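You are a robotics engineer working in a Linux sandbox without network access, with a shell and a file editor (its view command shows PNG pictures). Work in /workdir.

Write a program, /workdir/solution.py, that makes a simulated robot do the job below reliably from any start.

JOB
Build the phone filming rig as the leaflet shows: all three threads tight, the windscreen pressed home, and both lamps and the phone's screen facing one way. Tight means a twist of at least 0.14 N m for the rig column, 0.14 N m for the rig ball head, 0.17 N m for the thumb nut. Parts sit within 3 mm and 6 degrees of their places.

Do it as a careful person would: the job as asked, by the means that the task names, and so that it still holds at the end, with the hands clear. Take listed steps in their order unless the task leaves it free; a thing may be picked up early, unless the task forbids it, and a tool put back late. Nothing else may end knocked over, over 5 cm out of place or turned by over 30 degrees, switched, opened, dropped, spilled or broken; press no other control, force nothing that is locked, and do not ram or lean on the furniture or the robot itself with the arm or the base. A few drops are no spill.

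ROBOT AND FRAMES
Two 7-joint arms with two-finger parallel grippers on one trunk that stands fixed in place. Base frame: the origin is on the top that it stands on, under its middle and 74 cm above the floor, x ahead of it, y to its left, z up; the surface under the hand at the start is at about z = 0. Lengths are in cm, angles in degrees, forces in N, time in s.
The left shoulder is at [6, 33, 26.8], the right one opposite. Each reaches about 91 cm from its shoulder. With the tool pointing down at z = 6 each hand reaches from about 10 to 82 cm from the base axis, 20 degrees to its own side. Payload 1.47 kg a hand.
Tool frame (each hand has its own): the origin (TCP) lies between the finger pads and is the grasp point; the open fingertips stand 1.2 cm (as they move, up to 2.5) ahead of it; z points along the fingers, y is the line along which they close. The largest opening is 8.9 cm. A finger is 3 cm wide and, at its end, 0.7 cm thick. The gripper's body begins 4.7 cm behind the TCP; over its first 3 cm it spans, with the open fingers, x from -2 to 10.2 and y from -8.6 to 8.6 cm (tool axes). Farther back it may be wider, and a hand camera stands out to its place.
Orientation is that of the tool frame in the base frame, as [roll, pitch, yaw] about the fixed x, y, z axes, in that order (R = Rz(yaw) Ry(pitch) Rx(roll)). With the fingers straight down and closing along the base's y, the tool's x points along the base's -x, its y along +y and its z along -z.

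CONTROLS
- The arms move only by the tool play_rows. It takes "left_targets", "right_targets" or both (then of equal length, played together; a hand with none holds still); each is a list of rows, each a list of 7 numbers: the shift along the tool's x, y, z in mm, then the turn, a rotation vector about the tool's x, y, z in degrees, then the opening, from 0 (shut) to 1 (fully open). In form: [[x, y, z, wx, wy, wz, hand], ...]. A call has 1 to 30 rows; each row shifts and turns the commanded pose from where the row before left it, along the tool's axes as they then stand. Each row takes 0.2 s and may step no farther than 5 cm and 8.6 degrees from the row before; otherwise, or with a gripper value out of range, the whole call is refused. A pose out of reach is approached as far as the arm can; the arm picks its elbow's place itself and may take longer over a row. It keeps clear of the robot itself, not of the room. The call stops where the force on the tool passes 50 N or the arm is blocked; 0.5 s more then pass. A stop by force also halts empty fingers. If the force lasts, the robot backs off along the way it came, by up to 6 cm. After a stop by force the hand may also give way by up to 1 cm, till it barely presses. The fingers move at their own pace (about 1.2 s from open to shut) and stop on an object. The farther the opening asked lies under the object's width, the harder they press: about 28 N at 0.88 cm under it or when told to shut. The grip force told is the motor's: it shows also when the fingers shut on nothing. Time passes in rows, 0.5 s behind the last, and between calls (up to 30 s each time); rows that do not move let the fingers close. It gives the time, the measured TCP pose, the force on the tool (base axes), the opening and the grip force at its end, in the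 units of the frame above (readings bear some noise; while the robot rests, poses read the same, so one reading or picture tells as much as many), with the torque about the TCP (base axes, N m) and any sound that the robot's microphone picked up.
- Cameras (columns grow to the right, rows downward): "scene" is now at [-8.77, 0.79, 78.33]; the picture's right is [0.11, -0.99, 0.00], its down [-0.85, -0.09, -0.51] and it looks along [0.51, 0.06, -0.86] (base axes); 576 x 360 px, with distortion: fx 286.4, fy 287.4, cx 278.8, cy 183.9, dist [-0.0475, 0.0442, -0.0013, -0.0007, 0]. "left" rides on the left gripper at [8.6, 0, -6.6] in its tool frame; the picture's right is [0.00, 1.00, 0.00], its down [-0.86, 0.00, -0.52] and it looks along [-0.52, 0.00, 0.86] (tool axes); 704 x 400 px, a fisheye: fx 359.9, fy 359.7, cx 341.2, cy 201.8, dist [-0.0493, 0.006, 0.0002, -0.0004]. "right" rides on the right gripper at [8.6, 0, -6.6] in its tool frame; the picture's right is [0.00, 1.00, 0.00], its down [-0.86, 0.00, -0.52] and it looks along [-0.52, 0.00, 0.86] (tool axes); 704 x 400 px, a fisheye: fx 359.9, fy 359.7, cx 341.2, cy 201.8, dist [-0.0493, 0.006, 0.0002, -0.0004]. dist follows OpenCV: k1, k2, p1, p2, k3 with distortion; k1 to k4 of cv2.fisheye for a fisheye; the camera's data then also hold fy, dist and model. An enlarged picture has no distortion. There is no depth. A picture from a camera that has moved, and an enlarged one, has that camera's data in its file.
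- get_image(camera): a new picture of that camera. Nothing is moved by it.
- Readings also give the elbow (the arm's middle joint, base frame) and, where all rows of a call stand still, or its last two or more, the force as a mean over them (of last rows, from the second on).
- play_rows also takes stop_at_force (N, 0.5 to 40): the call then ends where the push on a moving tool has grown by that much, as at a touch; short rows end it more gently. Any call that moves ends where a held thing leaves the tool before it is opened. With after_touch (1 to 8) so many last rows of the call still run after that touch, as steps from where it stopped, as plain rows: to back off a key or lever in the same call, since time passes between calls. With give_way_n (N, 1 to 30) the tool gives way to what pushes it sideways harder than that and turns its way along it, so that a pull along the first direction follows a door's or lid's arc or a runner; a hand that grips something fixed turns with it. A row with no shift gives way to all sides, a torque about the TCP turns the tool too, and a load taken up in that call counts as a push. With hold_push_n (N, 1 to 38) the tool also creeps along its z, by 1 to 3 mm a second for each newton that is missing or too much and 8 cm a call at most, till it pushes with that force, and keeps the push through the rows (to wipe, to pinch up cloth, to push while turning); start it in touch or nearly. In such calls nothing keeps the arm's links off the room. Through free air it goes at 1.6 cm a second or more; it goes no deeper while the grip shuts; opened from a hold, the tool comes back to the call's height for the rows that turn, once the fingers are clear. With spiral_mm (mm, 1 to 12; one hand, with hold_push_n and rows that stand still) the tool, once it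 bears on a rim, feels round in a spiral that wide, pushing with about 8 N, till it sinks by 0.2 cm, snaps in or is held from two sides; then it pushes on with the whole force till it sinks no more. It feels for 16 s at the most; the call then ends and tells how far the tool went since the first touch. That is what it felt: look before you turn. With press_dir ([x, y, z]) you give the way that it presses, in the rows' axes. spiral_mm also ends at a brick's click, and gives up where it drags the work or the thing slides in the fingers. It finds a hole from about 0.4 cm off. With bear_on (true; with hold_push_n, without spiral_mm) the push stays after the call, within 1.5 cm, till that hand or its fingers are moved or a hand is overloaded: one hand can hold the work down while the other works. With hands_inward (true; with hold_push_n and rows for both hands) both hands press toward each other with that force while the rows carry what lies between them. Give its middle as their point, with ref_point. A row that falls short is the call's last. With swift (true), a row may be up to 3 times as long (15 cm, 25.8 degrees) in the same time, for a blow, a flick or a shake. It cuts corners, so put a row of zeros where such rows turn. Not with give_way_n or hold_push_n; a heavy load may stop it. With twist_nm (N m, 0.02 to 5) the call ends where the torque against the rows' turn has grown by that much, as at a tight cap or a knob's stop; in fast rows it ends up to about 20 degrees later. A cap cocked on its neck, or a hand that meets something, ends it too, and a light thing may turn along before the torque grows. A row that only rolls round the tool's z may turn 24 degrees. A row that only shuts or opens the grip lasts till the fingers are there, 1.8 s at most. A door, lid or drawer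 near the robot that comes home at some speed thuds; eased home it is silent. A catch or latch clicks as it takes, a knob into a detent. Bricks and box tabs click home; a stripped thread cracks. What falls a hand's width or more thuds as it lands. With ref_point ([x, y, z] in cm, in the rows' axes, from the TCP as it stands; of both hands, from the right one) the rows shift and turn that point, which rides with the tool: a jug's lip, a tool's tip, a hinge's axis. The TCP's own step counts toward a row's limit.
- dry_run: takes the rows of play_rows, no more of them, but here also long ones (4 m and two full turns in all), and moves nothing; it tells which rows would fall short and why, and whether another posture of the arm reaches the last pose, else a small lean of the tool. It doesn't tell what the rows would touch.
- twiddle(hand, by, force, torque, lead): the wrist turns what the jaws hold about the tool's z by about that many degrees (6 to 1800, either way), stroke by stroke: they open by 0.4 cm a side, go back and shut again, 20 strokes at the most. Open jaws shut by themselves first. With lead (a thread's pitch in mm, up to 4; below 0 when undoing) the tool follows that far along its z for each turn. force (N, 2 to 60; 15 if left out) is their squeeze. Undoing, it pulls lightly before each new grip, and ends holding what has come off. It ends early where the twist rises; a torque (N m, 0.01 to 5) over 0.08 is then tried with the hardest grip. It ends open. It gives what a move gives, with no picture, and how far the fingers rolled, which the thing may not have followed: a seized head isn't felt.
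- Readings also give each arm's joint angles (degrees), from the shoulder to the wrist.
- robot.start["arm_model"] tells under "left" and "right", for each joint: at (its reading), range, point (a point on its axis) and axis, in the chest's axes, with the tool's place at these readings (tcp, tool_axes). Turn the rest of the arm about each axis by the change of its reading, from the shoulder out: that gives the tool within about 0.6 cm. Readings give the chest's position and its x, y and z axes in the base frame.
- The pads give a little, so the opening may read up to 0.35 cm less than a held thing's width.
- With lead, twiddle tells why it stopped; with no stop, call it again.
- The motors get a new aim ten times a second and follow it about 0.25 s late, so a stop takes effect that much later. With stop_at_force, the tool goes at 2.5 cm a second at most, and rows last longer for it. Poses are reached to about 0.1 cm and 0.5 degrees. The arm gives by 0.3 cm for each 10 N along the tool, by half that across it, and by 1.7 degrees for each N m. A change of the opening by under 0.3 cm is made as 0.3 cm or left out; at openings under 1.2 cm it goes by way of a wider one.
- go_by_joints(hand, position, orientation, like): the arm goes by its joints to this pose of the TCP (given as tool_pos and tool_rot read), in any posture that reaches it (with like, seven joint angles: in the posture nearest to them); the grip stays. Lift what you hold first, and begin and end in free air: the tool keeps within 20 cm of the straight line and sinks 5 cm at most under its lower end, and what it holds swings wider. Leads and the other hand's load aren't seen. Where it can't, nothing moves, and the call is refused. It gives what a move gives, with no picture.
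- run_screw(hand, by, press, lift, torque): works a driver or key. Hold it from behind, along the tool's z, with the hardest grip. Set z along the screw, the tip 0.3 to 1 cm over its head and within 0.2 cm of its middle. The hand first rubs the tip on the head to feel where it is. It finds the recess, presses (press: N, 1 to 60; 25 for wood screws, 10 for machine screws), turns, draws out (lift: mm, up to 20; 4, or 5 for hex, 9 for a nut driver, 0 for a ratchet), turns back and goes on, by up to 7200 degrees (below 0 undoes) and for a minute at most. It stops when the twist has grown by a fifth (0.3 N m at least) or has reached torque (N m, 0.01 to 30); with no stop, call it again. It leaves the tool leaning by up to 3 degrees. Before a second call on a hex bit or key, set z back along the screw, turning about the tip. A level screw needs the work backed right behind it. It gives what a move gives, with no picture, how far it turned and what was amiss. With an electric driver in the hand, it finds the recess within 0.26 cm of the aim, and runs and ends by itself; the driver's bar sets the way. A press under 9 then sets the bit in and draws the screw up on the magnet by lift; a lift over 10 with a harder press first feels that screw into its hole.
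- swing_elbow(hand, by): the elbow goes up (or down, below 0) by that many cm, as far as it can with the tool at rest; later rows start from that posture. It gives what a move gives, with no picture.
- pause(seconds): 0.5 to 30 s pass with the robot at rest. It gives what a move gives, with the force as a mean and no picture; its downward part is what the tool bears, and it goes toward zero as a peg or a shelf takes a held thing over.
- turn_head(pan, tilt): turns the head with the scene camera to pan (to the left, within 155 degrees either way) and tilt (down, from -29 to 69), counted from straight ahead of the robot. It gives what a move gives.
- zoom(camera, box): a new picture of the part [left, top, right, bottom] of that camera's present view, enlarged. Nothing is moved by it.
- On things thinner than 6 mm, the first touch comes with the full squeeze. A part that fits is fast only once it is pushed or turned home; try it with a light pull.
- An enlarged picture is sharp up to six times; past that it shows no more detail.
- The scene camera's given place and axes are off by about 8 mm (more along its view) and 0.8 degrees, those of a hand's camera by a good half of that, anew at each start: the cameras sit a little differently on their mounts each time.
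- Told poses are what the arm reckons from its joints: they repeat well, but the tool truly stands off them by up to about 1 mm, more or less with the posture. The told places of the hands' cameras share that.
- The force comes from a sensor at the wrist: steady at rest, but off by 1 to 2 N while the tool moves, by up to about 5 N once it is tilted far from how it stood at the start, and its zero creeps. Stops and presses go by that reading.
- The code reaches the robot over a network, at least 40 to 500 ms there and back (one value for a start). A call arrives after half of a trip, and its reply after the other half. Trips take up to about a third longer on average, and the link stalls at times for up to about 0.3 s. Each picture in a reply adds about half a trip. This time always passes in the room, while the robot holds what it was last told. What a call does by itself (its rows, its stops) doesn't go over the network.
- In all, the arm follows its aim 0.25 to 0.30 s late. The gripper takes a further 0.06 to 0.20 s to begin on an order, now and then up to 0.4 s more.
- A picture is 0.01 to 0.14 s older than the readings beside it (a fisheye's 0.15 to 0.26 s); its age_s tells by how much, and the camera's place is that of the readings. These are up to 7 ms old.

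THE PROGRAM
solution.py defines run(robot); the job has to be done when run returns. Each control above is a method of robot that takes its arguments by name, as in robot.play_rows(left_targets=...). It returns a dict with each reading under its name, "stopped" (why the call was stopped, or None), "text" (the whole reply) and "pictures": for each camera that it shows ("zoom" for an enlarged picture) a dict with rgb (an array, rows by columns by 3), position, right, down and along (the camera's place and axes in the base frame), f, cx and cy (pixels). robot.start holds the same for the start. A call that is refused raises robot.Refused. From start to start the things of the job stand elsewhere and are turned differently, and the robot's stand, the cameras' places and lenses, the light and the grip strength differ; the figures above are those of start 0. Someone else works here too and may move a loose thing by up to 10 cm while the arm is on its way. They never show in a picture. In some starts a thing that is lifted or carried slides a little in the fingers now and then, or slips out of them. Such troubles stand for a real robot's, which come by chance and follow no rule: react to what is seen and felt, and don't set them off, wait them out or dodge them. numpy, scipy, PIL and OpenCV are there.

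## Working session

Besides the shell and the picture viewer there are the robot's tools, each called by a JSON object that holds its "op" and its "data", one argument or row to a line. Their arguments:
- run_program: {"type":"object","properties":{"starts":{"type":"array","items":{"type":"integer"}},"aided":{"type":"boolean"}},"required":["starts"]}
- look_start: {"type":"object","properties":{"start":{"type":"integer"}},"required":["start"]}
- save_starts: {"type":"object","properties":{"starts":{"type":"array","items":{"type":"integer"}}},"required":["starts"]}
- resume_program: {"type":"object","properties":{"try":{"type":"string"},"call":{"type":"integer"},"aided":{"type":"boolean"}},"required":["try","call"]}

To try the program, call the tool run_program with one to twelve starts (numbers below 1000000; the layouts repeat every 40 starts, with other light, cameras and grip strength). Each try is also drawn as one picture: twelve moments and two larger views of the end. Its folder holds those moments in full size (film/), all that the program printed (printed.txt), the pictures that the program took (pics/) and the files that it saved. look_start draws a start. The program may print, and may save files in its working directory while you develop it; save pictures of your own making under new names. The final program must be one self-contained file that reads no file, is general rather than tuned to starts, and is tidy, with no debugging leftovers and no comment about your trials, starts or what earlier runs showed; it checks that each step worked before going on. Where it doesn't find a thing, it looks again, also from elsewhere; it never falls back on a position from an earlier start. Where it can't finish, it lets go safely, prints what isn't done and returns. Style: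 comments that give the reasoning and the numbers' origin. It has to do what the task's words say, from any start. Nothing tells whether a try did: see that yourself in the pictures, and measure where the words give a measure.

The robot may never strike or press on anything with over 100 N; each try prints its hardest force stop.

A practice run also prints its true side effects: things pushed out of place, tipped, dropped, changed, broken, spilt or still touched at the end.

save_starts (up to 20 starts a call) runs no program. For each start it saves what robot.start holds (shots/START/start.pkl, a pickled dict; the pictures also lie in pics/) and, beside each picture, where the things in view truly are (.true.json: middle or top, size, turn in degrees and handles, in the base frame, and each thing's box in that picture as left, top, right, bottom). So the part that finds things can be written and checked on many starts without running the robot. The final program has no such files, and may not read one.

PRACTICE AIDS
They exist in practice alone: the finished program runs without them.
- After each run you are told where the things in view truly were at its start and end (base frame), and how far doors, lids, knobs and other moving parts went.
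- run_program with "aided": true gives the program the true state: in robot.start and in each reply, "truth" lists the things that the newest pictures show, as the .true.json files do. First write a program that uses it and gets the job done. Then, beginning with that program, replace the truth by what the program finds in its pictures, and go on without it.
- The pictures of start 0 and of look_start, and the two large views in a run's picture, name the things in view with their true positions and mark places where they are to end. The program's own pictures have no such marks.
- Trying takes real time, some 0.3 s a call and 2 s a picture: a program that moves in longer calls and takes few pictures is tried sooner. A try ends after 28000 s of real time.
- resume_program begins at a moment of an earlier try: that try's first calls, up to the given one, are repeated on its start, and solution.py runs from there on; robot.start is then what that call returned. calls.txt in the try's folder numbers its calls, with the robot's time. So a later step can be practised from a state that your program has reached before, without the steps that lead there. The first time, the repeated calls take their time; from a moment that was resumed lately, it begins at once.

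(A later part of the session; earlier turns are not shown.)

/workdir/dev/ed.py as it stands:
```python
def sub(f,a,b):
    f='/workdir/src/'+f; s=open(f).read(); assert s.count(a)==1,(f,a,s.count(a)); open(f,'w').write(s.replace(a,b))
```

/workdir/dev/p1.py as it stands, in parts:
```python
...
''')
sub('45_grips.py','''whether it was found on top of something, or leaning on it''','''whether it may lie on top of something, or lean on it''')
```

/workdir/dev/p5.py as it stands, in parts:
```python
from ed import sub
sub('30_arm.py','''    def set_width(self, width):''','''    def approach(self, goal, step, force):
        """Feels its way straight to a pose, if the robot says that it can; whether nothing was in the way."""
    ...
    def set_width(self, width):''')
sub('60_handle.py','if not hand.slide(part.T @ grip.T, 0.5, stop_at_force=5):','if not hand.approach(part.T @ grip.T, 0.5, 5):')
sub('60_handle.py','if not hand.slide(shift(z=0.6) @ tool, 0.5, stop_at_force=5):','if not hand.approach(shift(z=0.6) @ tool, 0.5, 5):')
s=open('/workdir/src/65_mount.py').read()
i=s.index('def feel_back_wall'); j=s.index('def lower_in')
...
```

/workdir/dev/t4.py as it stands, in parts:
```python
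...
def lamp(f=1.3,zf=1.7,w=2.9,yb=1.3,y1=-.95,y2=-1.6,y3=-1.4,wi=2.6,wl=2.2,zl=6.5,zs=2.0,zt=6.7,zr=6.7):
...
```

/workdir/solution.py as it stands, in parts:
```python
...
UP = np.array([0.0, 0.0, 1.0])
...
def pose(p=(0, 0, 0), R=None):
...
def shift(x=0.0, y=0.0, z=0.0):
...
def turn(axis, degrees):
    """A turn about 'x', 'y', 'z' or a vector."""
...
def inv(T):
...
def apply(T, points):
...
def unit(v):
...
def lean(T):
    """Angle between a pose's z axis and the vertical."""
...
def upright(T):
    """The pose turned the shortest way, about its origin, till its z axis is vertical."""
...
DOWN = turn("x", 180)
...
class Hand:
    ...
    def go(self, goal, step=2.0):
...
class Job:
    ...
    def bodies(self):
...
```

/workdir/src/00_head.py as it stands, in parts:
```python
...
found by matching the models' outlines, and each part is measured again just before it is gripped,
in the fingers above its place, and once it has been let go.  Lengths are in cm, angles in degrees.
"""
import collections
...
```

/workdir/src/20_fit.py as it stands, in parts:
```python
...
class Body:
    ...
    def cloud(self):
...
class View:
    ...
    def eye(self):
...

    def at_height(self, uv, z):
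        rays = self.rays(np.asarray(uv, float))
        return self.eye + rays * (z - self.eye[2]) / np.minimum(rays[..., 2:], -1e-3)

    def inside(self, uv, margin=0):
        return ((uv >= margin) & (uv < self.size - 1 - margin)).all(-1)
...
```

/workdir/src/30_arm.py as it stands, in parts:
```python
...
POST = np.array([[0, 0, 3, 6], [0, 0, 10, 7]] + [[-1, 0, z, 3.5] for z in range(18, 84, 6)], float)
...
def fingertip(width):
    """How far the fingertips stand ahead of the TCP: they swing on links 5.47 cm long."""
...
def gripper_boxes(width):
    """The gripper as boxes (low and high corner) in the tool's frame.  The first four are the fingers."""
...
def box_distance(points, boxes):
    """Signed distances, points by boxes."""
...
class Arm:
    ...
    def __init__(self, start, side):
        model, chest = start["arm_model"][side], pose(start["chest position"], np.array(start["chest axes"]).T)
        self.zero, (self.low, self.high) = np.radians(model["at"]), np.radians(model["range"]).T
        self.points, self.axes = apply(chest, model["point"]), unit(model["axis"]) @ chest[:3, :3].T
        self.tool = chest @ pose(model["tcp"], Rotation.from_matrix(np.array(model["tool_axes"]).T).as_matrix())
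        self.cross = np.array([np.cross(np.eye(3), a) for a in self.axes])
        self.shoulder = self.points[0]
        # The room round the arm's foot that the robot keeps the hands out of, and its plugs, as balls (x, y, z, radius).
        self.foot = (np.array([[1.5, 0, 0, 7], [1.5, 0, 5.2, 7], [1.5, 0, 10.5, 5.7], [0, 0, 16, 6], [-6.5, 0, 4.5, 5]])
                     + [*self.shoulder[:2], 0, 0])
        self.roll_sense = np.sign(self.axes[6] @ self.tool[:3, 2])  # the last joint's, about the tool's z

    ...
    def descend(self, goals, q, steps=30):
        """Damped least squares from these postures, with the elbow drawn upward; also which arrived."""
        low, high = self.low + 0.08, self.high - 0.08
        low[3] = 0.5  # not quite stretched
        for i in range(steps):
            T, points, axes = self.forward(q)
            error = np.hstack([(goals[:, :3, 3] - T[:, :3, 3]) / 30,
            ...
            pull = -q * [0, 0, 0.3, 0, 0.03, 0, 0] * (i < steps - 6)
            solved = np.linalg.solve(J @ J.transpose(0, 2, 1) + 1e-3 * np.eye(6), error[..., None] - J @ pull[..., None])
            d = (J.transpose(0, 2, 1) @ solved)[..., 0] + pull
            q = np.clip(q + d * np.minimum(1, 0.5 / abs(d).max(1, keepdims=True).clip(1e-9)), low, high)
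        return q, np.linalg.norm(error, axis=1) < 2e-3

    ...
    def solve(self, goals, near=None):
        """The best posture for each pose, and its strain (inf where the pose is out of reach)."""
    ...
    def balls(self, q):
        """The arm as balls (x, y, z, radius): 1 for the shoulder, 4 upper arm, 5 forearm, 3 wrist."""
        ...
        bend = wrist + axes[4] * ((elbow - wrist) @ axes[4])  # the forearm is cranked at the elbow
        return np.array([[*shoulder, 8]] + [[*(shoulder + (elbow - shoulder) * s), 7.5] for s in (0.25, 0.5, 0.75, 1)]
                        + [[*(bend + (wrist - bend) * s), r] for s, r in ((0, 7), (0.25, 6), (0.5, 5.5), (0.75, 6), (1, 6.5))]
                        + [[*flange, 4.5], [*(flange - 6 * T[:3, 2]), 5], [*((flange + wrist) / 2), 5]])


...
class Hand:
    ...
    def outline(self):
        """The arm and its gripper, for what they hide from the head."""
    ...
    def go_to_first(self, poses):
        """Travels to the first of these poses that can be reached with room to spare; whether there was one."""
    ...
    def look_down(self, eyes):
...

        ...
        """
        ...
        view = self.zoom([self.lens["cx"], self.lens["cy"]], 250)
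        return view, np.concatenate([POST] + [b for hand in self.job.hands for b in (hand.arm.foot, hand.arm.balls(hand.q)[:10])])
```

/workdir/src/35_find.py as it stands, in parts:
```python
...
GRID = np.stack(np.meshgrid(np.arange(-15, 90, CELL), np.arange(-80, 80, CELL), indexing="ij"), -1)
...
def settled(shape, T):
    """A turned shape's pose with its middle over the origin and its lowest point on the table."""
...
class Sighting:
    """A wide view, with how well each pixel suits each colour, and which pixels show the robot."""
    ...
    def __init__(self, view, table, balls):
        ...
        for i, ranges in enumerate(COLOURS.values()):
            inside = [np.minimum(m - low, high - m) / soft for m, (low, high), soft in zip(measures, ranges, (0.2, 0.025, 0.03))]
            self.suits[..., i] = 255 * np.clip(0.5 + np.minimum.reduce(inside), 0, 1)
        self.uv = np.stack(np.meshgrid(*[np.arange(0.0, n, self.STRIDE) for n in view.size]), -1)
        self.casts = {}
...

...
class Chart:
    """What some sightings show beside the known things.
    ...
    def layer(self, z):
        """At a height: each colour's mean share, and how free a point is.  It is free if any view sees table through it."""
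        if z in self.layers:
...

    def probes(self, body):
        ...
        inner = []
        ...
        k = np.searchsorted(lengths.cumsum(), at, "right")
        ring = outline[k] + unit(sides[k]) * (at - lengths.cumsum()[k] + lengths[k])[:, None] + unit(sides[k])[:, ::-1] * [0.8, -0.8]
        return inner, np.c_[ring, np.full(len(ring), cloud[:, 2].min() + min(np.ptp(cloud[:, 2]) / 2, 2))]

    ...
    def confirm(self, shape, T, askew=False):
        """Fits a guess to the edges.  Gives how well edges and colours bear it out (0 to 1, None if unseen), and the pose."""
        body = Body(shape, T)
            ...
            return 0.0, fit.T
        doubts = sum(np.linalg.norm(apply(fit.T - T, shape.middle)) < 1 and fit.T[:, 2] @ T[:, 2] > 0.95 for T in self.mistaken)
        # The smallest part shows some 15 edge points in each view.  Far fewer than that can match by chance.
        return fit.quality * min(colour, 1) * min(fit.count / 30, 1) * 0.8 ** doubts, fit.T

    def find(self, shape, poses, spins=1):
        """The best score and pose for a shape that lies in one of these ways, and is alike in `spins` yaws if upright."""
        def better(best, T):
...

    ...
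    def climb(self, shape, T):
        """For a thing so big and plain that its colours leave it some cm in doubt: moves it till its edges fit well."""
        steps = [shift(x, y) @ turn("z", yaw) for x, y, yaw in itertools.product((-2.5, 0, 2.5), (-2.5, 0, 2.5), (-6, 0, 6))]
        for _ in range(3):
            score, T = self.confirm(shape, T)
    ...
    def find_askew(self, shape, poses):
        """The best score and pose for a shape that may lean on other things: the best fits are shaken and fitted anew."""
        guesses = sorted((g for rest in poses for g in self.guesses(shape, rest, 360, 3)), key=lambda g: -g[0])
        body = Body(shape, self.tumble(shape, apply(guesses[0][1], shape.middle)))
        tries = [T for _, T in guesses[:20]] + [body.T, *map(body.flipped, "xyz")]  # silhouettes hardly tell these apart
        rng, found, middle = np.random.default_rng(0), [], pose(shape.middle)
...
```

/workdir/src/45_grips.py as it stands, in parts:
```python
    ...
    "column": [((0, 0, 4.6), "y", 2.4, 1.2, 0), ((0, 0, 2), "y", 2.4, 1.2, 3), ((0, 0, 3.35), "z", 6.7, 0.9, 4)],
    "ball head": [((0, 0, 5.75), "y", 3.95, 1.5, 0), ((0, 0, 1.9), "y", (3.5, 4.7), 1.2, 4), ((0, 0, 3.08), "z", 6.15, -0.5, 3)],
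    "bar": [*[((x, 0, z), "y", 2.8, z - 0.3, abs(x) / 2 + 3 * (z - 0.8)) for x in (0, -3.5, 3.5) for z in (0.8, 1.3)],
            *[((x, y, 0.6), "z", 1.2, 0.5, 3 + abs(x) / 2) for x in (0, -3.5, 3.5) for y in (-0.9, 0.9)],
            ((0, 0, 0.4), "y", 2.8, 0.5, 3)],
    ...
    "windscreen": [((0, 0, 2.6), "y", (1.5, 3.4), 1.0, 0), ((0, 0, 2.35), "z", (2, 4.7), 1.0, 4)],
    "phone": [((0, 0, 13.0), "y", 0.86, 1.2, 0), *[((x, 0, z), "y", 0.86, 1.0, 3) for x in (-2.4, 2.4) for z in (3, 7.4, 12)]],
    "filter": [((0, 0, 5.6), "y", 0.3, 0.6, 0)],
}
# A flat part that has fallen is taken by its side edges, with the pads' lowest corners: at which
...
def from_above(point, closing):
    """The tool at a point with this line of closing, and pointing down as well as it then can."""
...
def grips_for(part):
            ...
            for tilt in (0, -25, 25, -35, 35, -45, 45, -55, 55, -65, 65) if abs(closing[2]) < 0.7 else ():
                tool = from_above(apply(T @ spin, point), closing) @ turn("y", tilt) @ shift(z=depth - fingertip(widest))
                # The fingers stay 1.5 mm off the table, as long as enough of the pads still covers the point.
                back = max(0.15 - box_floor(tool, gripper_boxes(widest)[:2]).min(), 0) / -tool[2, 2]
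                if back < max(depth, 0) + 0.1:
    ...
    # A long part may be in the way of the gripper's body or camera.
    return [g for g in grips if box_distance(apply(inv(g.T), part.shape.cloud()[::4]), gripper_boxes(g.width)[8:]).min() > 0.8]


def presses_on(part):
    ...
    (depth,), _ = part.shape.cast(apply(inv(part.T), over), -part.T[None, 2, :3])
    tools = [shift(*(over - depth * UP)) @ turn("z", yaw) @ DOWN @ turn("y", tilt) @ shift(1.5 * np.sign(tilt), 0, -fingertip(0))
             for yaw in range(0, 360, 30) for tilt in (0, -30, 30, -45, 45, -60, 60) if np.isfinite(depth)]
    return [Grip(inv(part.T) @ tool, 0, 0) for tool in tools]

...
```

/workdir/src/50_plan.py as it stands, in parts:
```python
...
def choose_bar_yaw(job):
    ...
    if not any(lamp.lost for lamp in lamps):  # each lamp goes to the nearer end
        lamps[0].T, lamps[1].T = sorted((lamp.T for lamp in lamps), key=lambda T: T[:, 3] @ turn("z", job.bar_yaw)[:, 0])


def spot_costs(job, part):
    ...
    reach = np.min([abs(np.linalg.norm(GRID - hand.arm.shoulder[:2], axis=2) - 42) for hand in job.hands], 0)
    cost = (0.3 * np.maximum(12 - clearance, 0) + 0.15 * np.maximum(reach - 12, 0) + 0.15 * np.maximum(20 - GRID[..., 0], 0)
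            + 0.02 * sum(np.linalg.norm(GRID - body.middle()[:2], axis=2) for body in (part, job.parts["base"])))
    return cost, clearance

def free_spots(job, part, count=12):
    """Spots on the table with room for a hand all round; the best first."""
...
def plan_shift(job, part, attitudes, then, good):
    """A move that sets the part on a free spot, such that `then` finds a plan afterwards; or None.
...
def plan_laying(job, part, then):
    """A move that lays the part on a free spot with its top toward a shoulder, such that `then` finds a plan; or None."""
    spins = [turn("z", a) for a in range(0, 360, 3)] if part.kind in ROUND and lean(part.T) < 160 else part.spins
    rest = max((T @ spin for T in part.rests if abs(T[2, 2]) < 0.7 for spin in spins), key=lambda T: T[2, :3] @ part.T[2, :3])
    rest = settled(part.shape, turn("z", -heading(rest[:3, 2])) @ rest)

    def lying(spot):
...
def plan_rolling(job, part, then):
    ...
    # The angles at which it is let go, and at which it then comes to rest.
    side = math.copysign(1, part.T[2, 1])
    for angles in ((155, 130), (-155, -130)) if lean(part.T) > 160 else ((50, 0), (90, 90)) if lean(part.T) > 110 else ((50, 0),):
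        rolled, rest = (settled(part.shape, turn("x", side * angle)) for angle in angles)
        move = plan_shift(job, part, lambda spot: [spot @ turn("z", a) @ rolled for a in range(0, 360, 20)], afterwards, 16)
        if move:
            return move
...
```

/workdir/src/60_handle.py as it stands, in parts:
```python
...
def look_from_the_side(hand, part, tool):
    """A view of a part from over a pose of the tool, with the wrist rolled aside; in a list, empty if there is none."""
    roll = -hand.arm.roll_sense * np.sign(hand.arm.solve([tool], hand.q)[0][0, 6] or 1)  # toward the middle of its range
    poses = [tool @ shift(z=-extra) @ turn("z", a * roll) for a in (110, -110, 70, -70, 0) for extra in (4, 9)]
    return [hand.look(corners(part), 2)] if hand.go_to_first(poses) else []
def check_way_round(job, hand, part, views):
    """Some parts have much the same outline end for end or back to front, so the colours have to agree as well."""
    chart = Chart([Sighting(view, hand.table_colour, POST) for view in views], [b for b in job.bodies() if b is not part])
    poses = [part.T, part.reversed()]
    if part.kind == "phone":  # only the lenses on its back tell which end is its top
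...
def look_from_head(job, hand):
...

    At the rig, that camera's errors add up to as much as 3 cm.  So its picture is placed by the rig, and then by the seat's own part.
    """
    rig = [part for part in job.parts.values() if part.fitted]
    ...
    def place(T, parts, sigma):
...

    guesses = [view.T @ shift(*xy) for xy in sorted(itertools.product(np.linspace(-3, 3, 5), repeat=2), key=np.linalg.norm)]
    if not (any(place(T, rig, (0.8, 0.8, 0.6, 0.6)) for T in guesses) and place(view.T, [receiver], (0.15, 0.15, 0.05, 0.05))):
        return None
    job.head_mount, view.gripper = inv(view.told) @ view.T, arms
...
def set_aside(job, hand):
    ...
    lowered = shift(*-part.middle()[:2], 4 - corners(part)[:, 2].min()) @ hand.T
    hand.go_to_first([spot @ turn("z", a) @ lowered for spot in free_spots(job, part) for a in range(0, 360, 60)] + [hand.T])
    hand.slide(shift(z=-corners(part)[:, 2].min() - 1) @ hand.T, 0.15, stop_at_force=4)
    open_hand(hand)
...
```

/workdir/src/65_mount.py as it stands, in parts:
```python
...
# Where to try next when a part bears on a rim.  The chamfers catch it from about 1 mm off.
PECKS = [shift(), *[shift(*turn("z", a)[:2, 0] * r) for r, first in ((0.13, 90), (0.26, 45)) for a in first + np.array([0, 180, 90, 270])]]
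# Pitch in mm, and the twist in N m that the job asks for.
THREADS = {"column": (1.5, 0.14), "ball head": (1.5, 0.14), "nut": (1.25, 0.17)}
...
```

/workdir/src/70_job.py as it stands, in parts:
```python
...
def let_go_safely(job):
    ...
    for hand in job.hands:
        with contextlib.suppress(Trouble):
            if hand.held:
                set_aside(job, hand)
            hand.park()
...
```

```bash
cd /workdir/dev && cp -r ../src src_bak8 && python final.py >/dev/null && cp ../solution.py before_wrap.py && python - <<'EOF'
from ed import sub
sub('20_fit.py','''    def at_height(self, uv, z):
        rays = self.rays(np.asarray(uv, float))
        return self.eye + rays * (z - self.eye[2]) / np.minimum(rays[..., 2:], -1e-3)

''','')
f='30_arm.py'
sub(f,"# The room round the arm's foot that the robot keeps the hands out of, and its plugs, as balls (x, y, z, radius).","# The room round the arm's foot that the robot keeps the hands out of, and its plugs, as balls like POST.")
sub(f,'''            solved = np.linalg.solve(J @ J.transpose(0, 2, 1) + 1e-3 * np.eye(6), error[..., None] - J @ pull[..., None])
''','''            damped = J @ J.transpose(0, 2, 1) + 1e-3 * np.eye(6)
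            solved = np.linalg.solve(damped, error[..., None] - J @ pull[..., None])
''')
sub(f,'''        return np.array([[*shoulder, 8]] + [[*(shoulder + (elbow - shoulder) * s), 7.5] for s in (0.25, 0.5, 0.75, 1)]
                        + [[*(bend + (wrist - bend) * s), r] for s, r in ((0, 7), (0.25, 6), (0.5, 5.5), (0.75, 6), (1, 6.5))]
''','''        return np.array([[*shoulder, 8]] + [[*(shoulder + (elbow - shoulder) * i / 4), 7.5] for i in range(1, 5)]
                        + [[*(bend + (wrist - bend) * i / 4), r] for i, r in enumerate((7, 6, 5.5, 6, 6.5))]
''')
sub(f,'''        return view, np.concatenate([POST] + [b for hand in self.job.hands for b in (hand.arm.foot, hand.arm.balls(hand.q)[:10])])
''','''        arms = [balls for hand in self.job.hands for balls in (hand.arm.foot, hand.arm.balls(hand.q)[:10])]
        return view, np.concatenate([POST] + arms)
''')
f='35_find.py'
sub(f,'''            inside = [np.minimum(m - low, high - m) / soft for m, (low, high), soft in zip(measures, ranges, (0.2, 0.025, 0.03))]
''','''            inside = [np.minimum(m - low, high - m) / soft
                      for m, (low, high), soft in zip(measures, ranges, (0.2, 0.025, 0.03))]
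''')
sub(f,'''"""At a height: each colour's mean share, and how free a point is.  It is free if any view sees table through it."""''','''"""At a height: each colour's mean share, and how free a point is: whether any view sees table through it."""''')
sub(f,'''        ring = outline[k] + unit(sides[k]) * (at - lengths.cumsum()[k] + lengths[k])[:, None] + unit(sides[k])[:, ::-1] * [0.8, -0.8]
''','''        along = unit(sides[k])
        ring = outline[k] + along * (at - lengths.cumsum()[k] + lengths[k])[:, None] + along[:, ::-1] * [0.8, -0.8]
''')
sub(f,'''"""Fits a guess to the edges.  Gives how well edges and colours bear it out (0 to 1, None if unseen), and the pose."""''','''"""Fits a guess to the edges.  Gives how well edges and colours agree (0 to 1, None if unseen), and the pose."""''')
sub(f,'''        doubts = sum(np.linalg.norm(apply(fit.T - T, shape.middle)) < 1 and fit.T[:, 2] @ T[:, 2] > 0.95 for T in self.mistaken)
''','''        doubts = sum(np.linalg.norm(apply(fit.T - T, shape.middle)) < 1 and fit.T[:, 2] @ T[:, 2] > 0.95
                     for T in self.mistaken)
''')
sub(f,'''"""The best score and pose for a shape that lies in one of these ways, and is alike in `spins` yaws if upright."""''','''"""The best score and pose for a shape that lies in one of these ways; upright it is alike in `spins` yaws."""''')
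sub(f,'''        steps = [shift(x, y) @ turn("z", yaw) for x, y, yaw in itertools.product((-2.5, 0, 2.5), (-2.5, 0, 2.5), (-6, 0, 6))]
''','''        steps = [shift(2.5 * x, 2.5 * y) @ turn("z", 6 * yaw) for x, y, yaw in itertools.product((-1, 0, 1), repeat=3)]
''')
sub(f,'''"""The best score and pose for a shape that may lean on other things: the best fits are shaken and fitted anew."""''','''"""The best score and pose for a shape that may lean on something: the best fits are shaken and fitted anew."""''')
sub(f,'''# silhouettes hardly tell these apart''','''# all have much the same outline''')
f='45_grips.py'
sub(f,'''    "ball head": [((0, 0, 5.75), "y", 3.95, 1.5, 0), ((0, 0, 1.9), "y", (3.5, 4.7), 1.2, 4), ((0, 0, 3.08), "z", 6.15, -0.5, 3)],
''','''    "ball head": [((0, 0, 5.75), "y", 3.95, 1.5, 0), ((0, 0, 1.9), "y", (3.5, 4.7), 1.2, 4),
                  ((0, 0, 3.08), "z", 6.15, -0.5, 3)],
''')
sub(f,'''    "phone": [((0, 0, 13.0), "y", 0.86, 1.2, 0), *[((x, 0, z), "y", 0.86, 1.0, 3) for x in (-2.4, 2.4) for z in (3, 7.4, 12)]],
''','''    "phone": [((0, 0, 13.0), "y", 0.86, 1.2, 0),
              *[((x, 0, z), "y", 0.86, 1.0, 3) for x in (-2.4, 2.4) for z in (3, 7.4, 12)]],
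''')
sub(f,'''                tool = from_above(apply(T @ spin, point), closing) @ turn("y", tilt) @ shift(z=depth - fingertip(widest))
''','''                tool = from_above(apply(T @ spin, point), closing) @ turn("y", tilt)
                tool = tool @ shift(z=depth - fingertip(widest))
''')
sub(f,'''    return [g for g in grips if box_distance(apply(inv(g.T), part.shape.cloud()[::4]), gripper_boxes(g.width)[8:]).min() > 0.8]
''','''    cloud = part.shape.cloud()[::4]
    return [g for g in grips if box_distance(apply(inv(g.T), cloud), gripper_boxes(g.width)[8:]).min() > 0.8]
''')
sub(f,'''    tools = [shift(*(over - depth * UP)) @ turn("z", yaw) @ DOWN @ turn("y", tilt) @ shift(1.5 * np.sign(tilt), 0, -fingertip(0))
             for yaw''','''    tools = [shift(*(over - depth * UP)) @ turn("z", yaw) @ DOWN @ turn("y", tilt)
             @ shift(1.5 * np.sign(tilt), 0, -fingertip(0))
             for yaw''')
f='50_plan.py'
sub(f,'''        lamps[0].T, lamps[1].T = sorted((lamp.T for lamp in lamps), key=lambda T: T[:, 3] @ turn("z", job.bar_yaw)[:, 0])
''','''        along_bar = turn("z", job.bar_yaw)[:, 0]
        lamps[0].T, lamps[1].T = sorted((lamp.T for lamp in lamps), key=lambda T: T[:, 3] @ along_bar)
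''')
sub(f,'''    cost = (0.3 * np.maximum(12 - clearance, 0) + 0.15 * np.maximum(reach - 12, 0) + 0.15 * np.maximum(20 - GRID[..., 0], 0)
            + 0.02''','''    cost = (0.3 * np.maximum(12 - clearance, 0) + 0.15 * np.maximum(reach - 12, 0)
            + 0.15 * np.maximum(20 - GRID[..., 0], 0)
            + 0.02''')
sub(f,'''"""A move that lays the part on a free spot with its top toward a shoulder, such that `then` finds a plan; or None."""''','''"""A move that lays the part on a free spot, its top toward a shoulder, such that `then` finds a plan; or None."""''')
sub(f,'''    rest = max((T @ spin for T in part.rests if abs(T[2, 2]) < 0.7 for spin in spins), key=lambda T: T[2, :3] @ part.T[2, :3])
''','''    rest = max((T @ spin for T in part.rests if abs(T[2, 2]) < 0.7 for spin in spins),
               key=lambda T: T[2, :3] @ part.T[2, :3])
''')
sub(f,'''    side = math.copysign(1, part.T[2, 1])
    for angles in ((155, 130), (-155, -130)) if lean(part.T) > 160 else ((50, 0), (90, 90)) if lean(part.T) > 110 else ((50, 0),):
        rolled, rest = (settled(part.shape, turn("x", side * angle)) for angle in angles)
        move = plan_shift(job, part, lambda spot: [spot @ turn("z", a) @ rolled for a in range(0, 360, 20)], afterwards, 16)
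''','''    if lean(part.T) > 160:
        stages = (155, 130), (-155, -130)
    else:
        stages = ((50, 0), (90, 90)) if lean(part.T) > 110 else ((50, 0),)
    for angles in stages:
        rolled, rest = (settled(part.shape, turn("x", math.copysign(1, part.T[2, 1]) * angle)) for angle in angles)
        poses = [turn("z", a) @ rolled for a in range(0, 360, 20)]
        move = plan_shift(job, part, lambda spot: [spot @ T for T in poses], afterwards, 16)
''')
f='60_handle.py'
sub(f,'''    roll = -hand.arm.roll_sense * np.sign(hand.arm.solve([tool], hand.q)[0][0, 6] or 1)  # toward the middle of its range
''','''    roll = -hand.arm.roll_sense * np.sign(hand.arm.solve([tool], hand.q)[0][0, 6] or 1)  # away from the nearer limit
''')
sub(f,'''    chart = Chart([Sighting(view, hand.table_colour, POST) for view in views], [b for b in job.bodies() if b is not part])
''','''    sightings = [Sighting(view, hand.table_colour, POST) for view in views]
    chart = Chart(sightings, [b for b in job.bodies() if b is not part])
''')
sub(f,'''    At the rig, that camera's errors add up to as much as 3 cm.  So its picture is placed by the rig, and then by the seat's own part.
''','''    At the rig, the errors in that camera's told pose add up to as much as 3 cm.  So its picture is
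    placed by the whole rig, and then by the part that has the seat.
''')
sub(f,'''    guesses = [view.T @ shift(*xy) for xy in sorted(itertools.product(np.linspace(-3, 3, 5), repeat=2), key=np.linalg.norm)]
    if not (any(place(T, rig, (0.8, 0.8, 0.6, 0.6)) for T in guesses) and place(view.T, [receiver], (0.15, 0.15, 0.05, 0.05))):
''','''    offsets = sorted(itertools.product(np.linspace(-3, 3, 5), repeat=2), key=np.linalg.norm)
    placed = any(place(T, rig, (0.8, 0.8, 0.6, 0.6)) for T in [view.T @ shift(*xy) for xy in offsets])
    if not (placed and place(view.T, [receiver], (0.15, 0.15, 0.05, 0.05))):
''')
sub(f,'''    hand.go_to_first([spot @ turn("z", a) @ lowered for spot in free_spots(job, part) for a in range(0, 360, 60)] + [hand.T])
''','''    poses = [spot @ turn("z", a) @ lowered for spot in free_spots(job, part) for a in range(0, 360, 60)]
    hand.go_to_first(poses + [hand.T])
''')
f='65_mount.py'
sub(f,'''PECKS = [shift(), *[shift(*turn("z", a)[:2, 0] * r) for r, first in ((0.13, 90), (0.26, 45)) for a in first + np.array([0, 180, 90, 270])]]
''','''PECKS = [shift(), *[shift(*turn("z", first + a)[:2, 0] * r)
                    for r, first in ((0.13, 90), (0.26, 45)) for a in (0, 180, 90, 270)]]
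''')
EOF
python final.py; awk 'length>120{print FILENAME": "FNR": "length": "$0}' ../solution.py; diff before_wrap.py ../solution.py | wc -l
```

```text
2511 lines; longest 120 ; over 120: 0
unused def run
153
```

```bash
cd /workdir/dev && python - <<'EOF'
from ed import sub
sub('70_job.py','''        with contextlib.suppress(Trouble):
            if hand.held:
                set_aside''','''        with contextlib.suppress(Trouble, job.robot.Refused):
            if hand.held:
                set_aside''')
sub('00_head.py','''in the fingers above its place, and once it has been let go.  Lengths are in cm, angles in degrees.
''','''in the fingers above its place, and once it has been let go.  Seats are entered and threads are
tightened by feel.  A part that has been moved or has slipped is looked for and fetched again.
Lengths are in cm, angles in degrees.
''')
EOF
python final.py; grep -n -i -E "trial|start [0-9]|earlier|run [0-9]|debug|todo|tried before|layout|seed|open\(|pickle" ../solution.py; export OMP_NUM_THREADS=1 OPENBLAS_NUM_THREADS=1; (timeout 400 python fake.py 9 10 11 > fa.txt 2>&1 & timeout 400 python fake.py 30 33 39 > fb.txt 2>&1; wait); cat fa.txt fb.txt | cut -c1-120; cat t40.py
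```

```text
2513 lines; longest 120 ; over 120: 0
unused def run
617:        seeds = np.radians([[0, -10, 0, 100, a, b, c] for a, b in wrists for c in (-120, 0, 120)])
618:        q = np.tile(seeds, (len(goals), 1, 1))
621:        q, arrived = self.descend(np.repeat(goals, len(seeds), 0), q.reshape(-1, 7))
625:        best = cost.reshape(len(goals), -1).argmin(1) + len(seeds) * np.arange(len(goals))
9 OK 40s yaw-92  >col:R2.2 col:R0.1 >balh:L2.0 balh:R0.1 >lam2:L1.3 >win:L2.5 >win:L2.3 >bar:L7.1 bar:R1.3 nut:L1.1 lam1
10 OK 57s yaw-96  >col:R2.1 col:L0.1 >balh:L3.5 >balh:R2.4 balh:L0.1 >mic:R0.2 >win:L3.2 >win:L3.0 >bar:R4.6 bar:L1.6 nu
11 OK 78s yaw-86  >col:L2.7 col:L0.2 >balh:L3.0 balh:L0.1 >cra:L0.5 >lam2:R2.6 >win:L4.5 >win:L4.0 >bar:L3.3 bar:L1.8 nu
30 OK 51s yaw-91  >col:L3.8 >col:R3.2 col:L0.1 >balh:R2.0 balh:L0.1 >cra:L0.3 >win:R4.2 >win:R2.6 >bar:R3.1 bar:L1.8 nut
33 OK 72s yaw-92  >col:L3.1 >col:L2.2 col:R0.1 >balh:R1.9 balh:R0.1 >lam2:R1.9 >win:L3.5 >win:R3.2 bar:R1.4 nut:R2.0 lam
39 OK 44s yaw-93  >col:L2.0 col:R0.0 >balh:L2.9 balh:L0.1 >win:L3.9 >win:L3.5 bar:L2.5 nut:R0.8 lam1:L2.6 cra:L0.2 mic:R
from fake import *
def la(job,p):
    b=job.parts['bar']
    if b.lost:
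        l=lean(b.T); new=0 if l<60 else 90 if l<100 else 130; s=np.sign(b.T[2,1])
        b.T=shift(*b.middle()[:2])@turn('z',heading(b.T[:3,0]))@settled(b.shape,turn('x',s*new)); b.lost=False; note('PRINT','rolled',round(l),new)
offl.look_again=la
for n in map(int,sys.argv[1:]):
  for ang in eval(os.environ.get("A","(90,-130,180)")):
    rng=np.random.default_rng(n+ang+200); DEV['quiet']=True; DEV['n']=0; LOG.clear(); r=Kin(n); job=r.job=truth_job(n,r); t=time.time()
    for h in job.hands: r.q[h.side]=PARKED.copy()
    job.readings=r.sync()
    for h in job.hands: h.T=h.told()
    choose_bar_yaw(job)
    for s in STEPS[:2]: p=job.parts[s.part]; p.T=place_of(job,s); p.on=job.parts[s.on]; job.done.append(s.part)
    b=job.parts['bar']; room=job.hands[0].room(without=[b],planning=True)
    while True:
        T=shift(rng.uniform(15,55),rng.uniform(-30,40))@turn('z',rng.uniform(0,360))@settled(b.shape,turn('x',ang))
        if room.load_gap(Body(b.shape,T))>.3: break
    b.T=T; ok=carry_out(job,STEPS[2])
    print(n,ang,T[:2,3].round(),round(heading(T[:3,0])),ok,'%.0fs'%(time.time()-t),' | '.join(' '.join(l.split()[2:6]) for l in LOG if ('bar' in l or 'PRINT' in l or 'SHORT' in l) and 'measure' not in l and 'hold' not in l),flush=True)
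```

```bash
cd /workdir/dev && export OMP_NUM_THREADS=1 OPENBLAS_NUM_THREADS=1 && sed -i 's/b.T=T; ok=carry_out(job,STEPS\[2\])/b.T=T; job.steps_left=lambda: [] if "bar" in job.done else [STEPS[2]]; build(job); ok="bar" in job.done/' t40.py && timeout 500 python t40.py 3 | cut -c1-260; cd /workdir && python dev/final.py && md5sum solution.py && cp solution.py dev/final_v1.py
```

```text
3 90 [42. 29.] 107 True 3s SHIFT bar left 5.42 | PRINT rolled 50 0 | FIT bar left 1.30
3 -130 [34. 21.] 42 True 41s SHIFT bar right 0.03 | PRINT drag 0.00 | SHIFT bar left 10.93 | PRINT rolled 50 0 | FIT bar right 1.27
3 180 [18. 13.] -157 True 19s SHIFT bar right 8.73 | PRINT rolled 155 130 | SHIFT bar left 7.99 | PRINT rolled 50 0 | FIT bar right 1.26
2513 lines; longest 120 ; over 120: 0
unused def run
6bfea516768ce28791fe04441e3e7e24  solution.py
```

{"op": "run_program", "data": {
  "starts": [1003,1014,1026,1031,1048,1059]
}}

```text
start 1003: the program ran to its end; ended at 1858 s after 1053 calls; force stops 0; side effects: none; picture: runs/040_start1003/film.png
truly, at the start (base frame, cm): cross bar middle [15.9, 15.3, 1.2], turned 96.0 degrees; video lamp middle [30.0, -21.5, 3.4], turned 175.0 degrees; white lamp filter middle [37.0, -39.0, 4.8], turned -90.0 degrees; video lamp middle [24.0, -6.1, 3.4], turned -62.0 degrees; orange lamp filter middle [41.0, -39.0, 4.8], turned -90.0 degrees; phone cradle middle [44.8, -23.4, 3.5], turned 58.0 degrees; teal phone middle [45.5, -39.0, 8.0], turned -90.0 degrees; rig microphone middle [22.4, -47.2, 3.8], turned -31.0 degrees; rig column middle [31.5, 25.5, 1.2], turned 56.0 degrees; rig ball head middle [47.4, 14.6, 1.9], turned -34.0 degrees; thumb nut middle [38.5, 8.6, 1.1], turned -7.0 degrees; foam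 windscreen middle [37.0, -29.3, 1.7], turned 64.0 degrees; leaflet middle [64.3, -4.3, 13.3], turned -90.0 degrees; weighted rig base middle [37.5, -4.5, 1.4], turned -90.0 degrees
truly, at the end (base frame, cm): cross bar middle [37.5, -4.5, 15.3], turned 79.0 degrees; video lamp middle [34.6, -18.6, 18.7], turned -101.0 degrees; white lamp filter middle [39.1, 10.1, 20.5], turned -101.0 degrees; video lamp middle [40.1, 9.8, 18.6], turned -101.0 degrees; orange lamp filter middle [33.6, -18.4, 20.5], turned -101.0 degrees; phone cradle middle [38.7, 1.8, 18.8], turned -101.0 degrees; teal phone middle [38.7, 1.8, 24.9], turned -101.0 degrees; rig microphone middle [36.3, -10.7, 19.1], turned 79.0 degrees; rig column middle [37.5, -4.5, 5.4], turned -8.0 degrees; rig ball head middle [37.8, -4.1, 12.0], turned 46.0 degrees; thumb nut middle [37.5, -4.5, 16.4], turned 5.0 degrees; foam windscreen middle [36.3, -10.7, 22.2], turned -53.0 degrees
Fitting the column: the column isn't where it was.
Fitting the bar: the bar slipped.
Fitting the bar: the nut slipped.
Fitting the lamp 2: the lamp 2 slipped.
The rig is built.

start 1014: the program ran to its end; ended at 1615 s after 888 calls; force stops 0; side effects: none; picture: runs/040_start1014/film.png
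truly, at the start (base frame, cm): cross bar middle [27.0, 41.5, 1.2], turned -8.0 degrees; video lamp middle [42.5, -11.6, 3.4], turned -151.0 degrees; white lamp filter middle [37.0, -29.0, 4.8], turned -90.0 degrees; video lamp middle [26.3, -6.1, 3.4], turned 25.0 degrees; orange lamp filter middle [41.0, -29.0, 4.8], turned -90.0 degrees; phone cradle middle [29.1, -16.6, 3.5], turned -132.0 degrees; teal phone middle [45.5, -29.0, 8.0], turned -90.0 degrees; rig microphone middle [22.0, -19.0, 3.8], turned -169.0 degrees; rig column middle [17.3, -3.2, 1.2], turned 151.0 degrees; rig ball head middle [30.9, 18.5, 1.9], turned 58.0 degrees; thumb nut middle [42.4, 24.5, 1.1], turned 157.0 degrees; foam windscreen middle [15.6, 5.1, 1.7], turned -123.0 degrees; leaflet middle [65.0, 11.0, 13.3], turned -102.0 degrees; weighted rig base middle [37.5, 5.5, 1.4], turned -90.0 degrees
truly, at the end (base frame, cm): cross bar middle [37.3, 5.4, 15.3], turned -105.0 degrees; video lamp middle [33.4, -8.5, 18.7], turned -106.0 degrees; white lamp filter middle [40.0, 19.7, 20.5], turned -106.0 degrees; video lamp middle [41.0, 19.4, 18.6], turned -106.0 degrees; orange lamp filter middle [32.4, -8.2, 20.5], turned -105.0 degrees; phone cradle middle [39.0, 11.6, 18.8], turned -105.0 degrees; teal phone middle [39.0, 11.7, 24.9], turned -105.0 degrees; rig microphone middle [35.7, -0.7, 19.1], turned 165.0 degrees; rig column middle [37.4, 5.4, 5.4], turned 56.0 degrees; rig ball head middle [37.6, 5.8, 12.0], turned 65.0 degrees; thumb nut middle [37.4, 5.4, 16.4], turned 88.0 degrees; foam windscreen middle [35.7, -0.7, 22.2], turned -18.0 degrees
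Fitting the column: the column slipped.
Fitting the ball head: the ball head isn't where it was.
The rig is built.

start 1026: the program ran to its end; ended at 1698 s after 880 calls; force stops 0; side effects: none; picture: runs/040_start1026/film.png
truly, at the start (base frame, cm): cross bar middle [13.3, 6.0, 1.2], turned -96.0 degrees; video lamp middle [33.2, -30.0, 3.4], turned 30.0 degrees; white lamp filter middle [37.0, -39.0, 4.8], turned -90.0 degrees; video lamp middle [32.7, -20.5, 3.4], turned -5.0 degrees; orange lamp filter middle [41.0, -39.0, 4.8], turned -90.0 degrees; phone cradle middle [49.1, -40.2, 3.5], turned 81.0 degrees; teal phone middle [45.5, -39.0, 8.0], turned -90.0 degrees; rig microphone middle [46.2, -20.5, 3.8], turned 87.0 degrees; rig column middle [33.9, 27.2, 1.2], turned 104.0 degrees; rig ball head middle [38.7, 13.3, 1.9], turned 31.0 degrees; thumb nut middle [48.6, 11.8, 1.1], turned -154.0 degrees; foam windscreen middle [49.4, -6.5, 1.7], turned -132.0 degrees; leaflet middle [66.4, 0.4, 13.3], turned -88.0 degrees; weighted rig base middle [37.5, -4.5, 1.4], turned -90.0 degrees
truly, at the end (base frame, cm): cross bar middle [37.6, -4.5, 15.3], turned -95.0 degrees; video lamp middle [36.2, -18.9, 18.7], turned -95.0 degrees; white lamp filter middle [37.7, 10.0, 20.5], turned -95.0 degrees; video lamp middle [38.8, 9.9, 18.6], turned -95.0 degrees; orange lamp filter middle [35.1, -18.8, 20.5], turned -95.0 degrees; phone cradle middle [38.2, 1.9, 18.8], turned -96.0 degrees; teal phone middle [38.1, 1.9, 24.9], turned -96.0 degrees; rig microphone middle [37.0, -10.9, 19.1], turned 84.0 degrees; rig column middle [37.5, -4.5, 5.4], turned 153.0 degrees; rig ball head middle [38.0, -4.4, 12.0], turned 14.0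 degrees; thumb nut middle [37.5, -4.5, 16.4], turned -174.0 degrees; foam windscreen middle [37.0, -10.9, 22.2], turned 6.0 degrees
Fitting the bar: the cradle isn't where it was.
Fitting the bar: the windscreen isn't where it was.
The rig is built.

start 1031: the program ran to its end; ended at 2058 s after 1003 calls; force stops 0; side effects: none; picture: runs/040_start1031/film.png
truly, at the start (base frame, cm): cross bar middle [25.9, 42.0, 1.2], turned -6.0 degrees; video lamp middle [40.6, -8.2, 3.4], turned 143.0 degrees; white lamp filter middle [37.0, -29.0, 4.8], turned -90.0 degrees; video lamp middle [49.1, -3.4, 3.4], turned -90.0 degrees; orange lamp filter middle [41.0, -29.0, 4.8], turned -90.0 degrees; phone cradle middle [49.8, -12.8, 3.5], turned 6.0 degrees; teal phone middle [45.5, -29.0, 8.0], turned -90.0 degrees; rig microphone middle [44.5, 21.1, 3.8], turned 156.0 degrees; rig column middle [22.2, 2.3, 1.2], turned -74.0 degrees; rig ball head middle [27.5, 21.8, 1.9], turned 147.0 degrees; thumb nut middle [10.2, 22.5, 1.1], turned -118.0 degrees; foam windscreen middle [27.8, -21.7, 1.7], turned 154.0 degrees; weighted rig base middle [37.5, 5.5, 1.4], turned -90.0 degrees; leaflet middle [67.7, 8.0, 13.3], turned -91.0 degrees
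truly, at the end (base frame, cm): cross bar middle [37.5, 5.5, 15.3], turned -99.0 degrees; video lamp middle [35.0, -8.8, 18.7], turned -100.0 degrees; white lamp filter middle [38.7, 19.9, 20.5], turned -100.0 degrees; video lamp middle [39.8, 19.8, 18.6], turned -100.0 degrees; orange lamp filter middle [33.9, -8.5, 20.5], turned -100.0 degrees; phone cradle middle [38.6, 11.8, 18.8], turned -99.0 degrees; teal phone middle [38.6, 11.9, 24.9], turned -99.0 degrees; rig microphone middle [36.5, -0.8, 19.1], turned 171.0 degrees; rig column middle [37.5, 5.5, 5.4], turned -19.0 degrees; rig ball head middle [37.9, 5.3, 12.0], turned -31.0 degrees; thumb nut middle [37.5, 5.6, 16.4], turned -150.0 degrees; foam windscreen middle [36.5, -0.8, 22.2], turned 16.0 degrees
Fitting the column: the column slipped.
Fitting the column: the column slipped.
Fitting the nut: the nut slipped.
The rig is built.

start 1048: the program ran to its end; ended at 1515 s after 812 calls; force stops 0; side effects: none; picture: runs/040_start1048/film.png
truly, at the start (base frame, cm): cross bar middle [17.2, 9.5, 1.2], turned 68.0 degrees; video lamp middle [25.7, -11.8, 3.4], turned 171.0 degrees; white lamp filter middle [37.0, -39.0, 4.8], turned -90.0 degrees; video lamp middle [39.6, -16.3, 3.4], turned -10.0 degrees; orange lamp filter middle [41.0, -39.0, 4.8], turned -90.0 degrees; phone cradle middle [42.0, -48.2, 3.5], turned 105.0 degrees; teal phone middle [45.5, -39.0, 8.0], turned -90.0 degrees; rig microphone middle [53.1, -40.3, 3.8], turned -9.0 degrees; rig column middle [47.8, 13.5, 1.2], turned 123.0 degrees; rig ball head middle [33.8, 11.5, 1.9], turned -150.0 degrees; thumb nut middle [32.0, 32.7, 1.1], turned -138.0 degrees; foam windscreen middle [23.8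, -20.3, 1.7], turned 12.0 degrees; weighted rig base middle [37.5, -4.5, 1.4], turned -90.0 degrees; leaflet middle [69.8, -8.0, 13.3], turned -88.0 degrees
truly, at the end (base frame, cm): cross bar middle [37.5, -4.4, 15.3], turned 84.0 degrees; video lamp middle [39.0, 10.0, 18.6], turned -96.0 degrees; white lamp filter middle [37.9, 10.1, 20.5], turned -96.0 degrees; video lamp middle [35.8, -18.8, 18.7], turned -96.0 degrees; orange lamp filter middle [34.7, -18.7, 20.5], turned -96.0 degrees; phone cradle middle [38.2, 2.0, 18.8], turned -97.0 degrees; teal phone middle [38.2, 2.0, 24.9], turned -97.0 degrees; rig microphone middle [36.9, -10.8, 19.1], turned -6.0 degrees; rig column middle [37.5, -4.5, 5.4], turned 0.0 degrees; rig ball head middle [37.9, -4.5, 12.0], turned -9.0 degrees; thumb nut middle [37.5, -4.5, 16.4], turned 171.0 degrees; foam windscreen middle [36.9, -10.8, 22.2], turned -5.0 degrees
The rig is built.

start 1059: the program ran to its end; ended at 1431 s after 818 calls; force stops 0; side effects: none; picture: runs/040_start1059/film.png
truly, at the start (base frame, cm): cross bar middle [38.1, 40.7, 1.2], turned 171.0 degrees; video lamp middle [62.8, -19.6, 3.4], turned 149.0 degrees; white lamp filter middle [37.0, -29.0, 4.8], turned -90.0 degrees; video lamp middle [27.9, -32.9, 3.4], turned -152.0 degrees; orange lamp filter middle [41.0, -29.0, 4.8], turned -90.0 degrees; phone cradle middle [17.7, 1.4, 3.5], turned -121.0 degrees; teal phone middle [45.5, -29.0, 8.0], turned -90.0 degrees; rig microphone middle [37.3, -16.0, 3.8], turned -8.0 degrees; rig column middle [49.6, -1.1, 1.2], turned 52.0 degrees; rig ball head middle [38.9, 27.8, 1.9], turned -171.0 degrees; thumb nut middle [48.3, 31.6, 1.1], turned 145.0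 degrees; foam windscreen middle [31.9, -9.9, 1.7], turned -68.0 degrees; weighted rig base middle [37.5, 5.5, 1.4], turned -90.0 degrees; leaflet middle [66.4, 8.2, 13.3], turned -89.0 degrees
truly, at the end (base frame, cm): cross bar middle [37.6, 5.5, 15.3], turned 83.0 degrees; video lamp middle [39.1, 19.9, 18.6], turned -97.0 degrees; white lamp filter middle [38.1, 20.0, 20.5], turned -97.0 degrees; video lamp middle [35.6, -8.8, 18.7], turned -97.0 degrees; orange lamp filter middle [34.6, -8.7, 20.5], turned -97.0 degrees; phone cradle middle [38.4, 11.8, 18.8], turned -96.0 degrees; teal phone middle [38.4, 11.8, 24.9], turned -96.0 degrees; rig microphone middle [36.8, -0.8, 19.1], turned -7.0 degrees; rig column middle [37.5, 5.5, 5.4], turned 76.0 degrees; rig ball head middle [37.9, 5.3, 12.0], turned -35.0 degrees; thumb nut middle [37.5, 5.5, 16.4], turned 112.0 degrees; foam windscreen middle [36.8, -0.8, 22.2], turned -2.0 degrees
The rig is built.
```

View /workdir/runs/040_start1003/film.png

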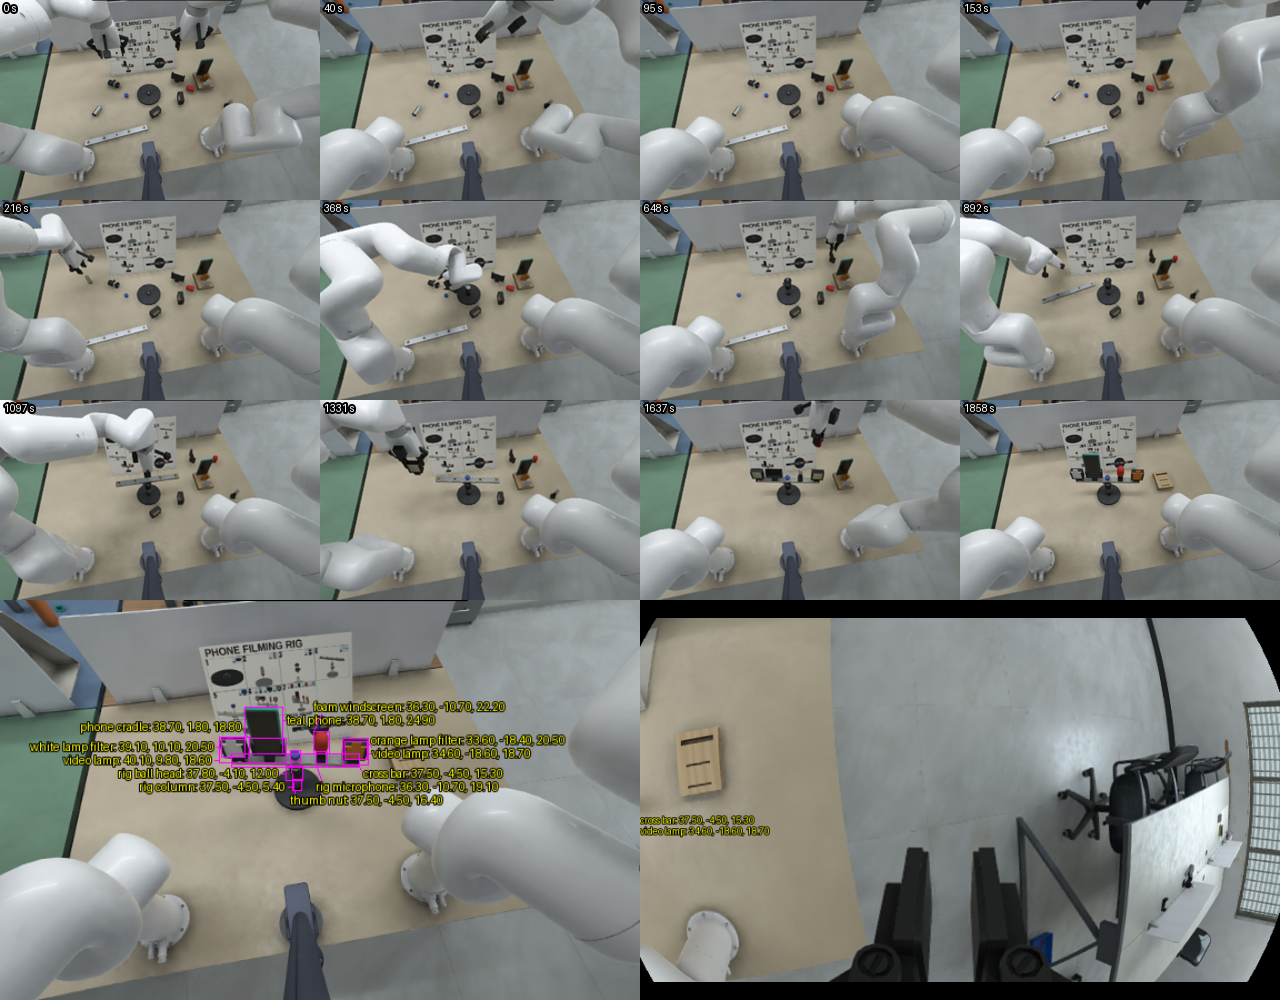

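```bash
cd /workdir; head -5 runs/040_start1031/calls.txt | cut -c1-250; for s in 1003 1014 1031; do echo == $s; grep -n -i -E "left the tool|thud|crack" runs/040_start$s/calls.txt | cut -c1-260; done; ls runs/040_start1031 runs/040_start1031/pics | head -20; cat runs/040_start1031/printed.txt
```

```text
1 2.1 s play_rows
2 4.4 s play_rows
3 5.5 s play_rows
4 7.4 s go_by_joints
5 10.1 s go_by_joints
== 1003
== 1014
== 1031
runs/040_start1031:
calls.txt
film
film.png
pics
printed.txt
solution.py

runs/040_start1031/pics:
000_left.json
000_left.png
000_right.json
000_right.png
000_scene.json
000_scene.png
014_zoom.json
014_zoom.png
018_zoom.json
018_zoom.png
023_zoom.json
Fitting the column: the column slipped.
Fitting the column: the column slipped.
Fitting the nut: the nut slipped.
The rig is built.
```

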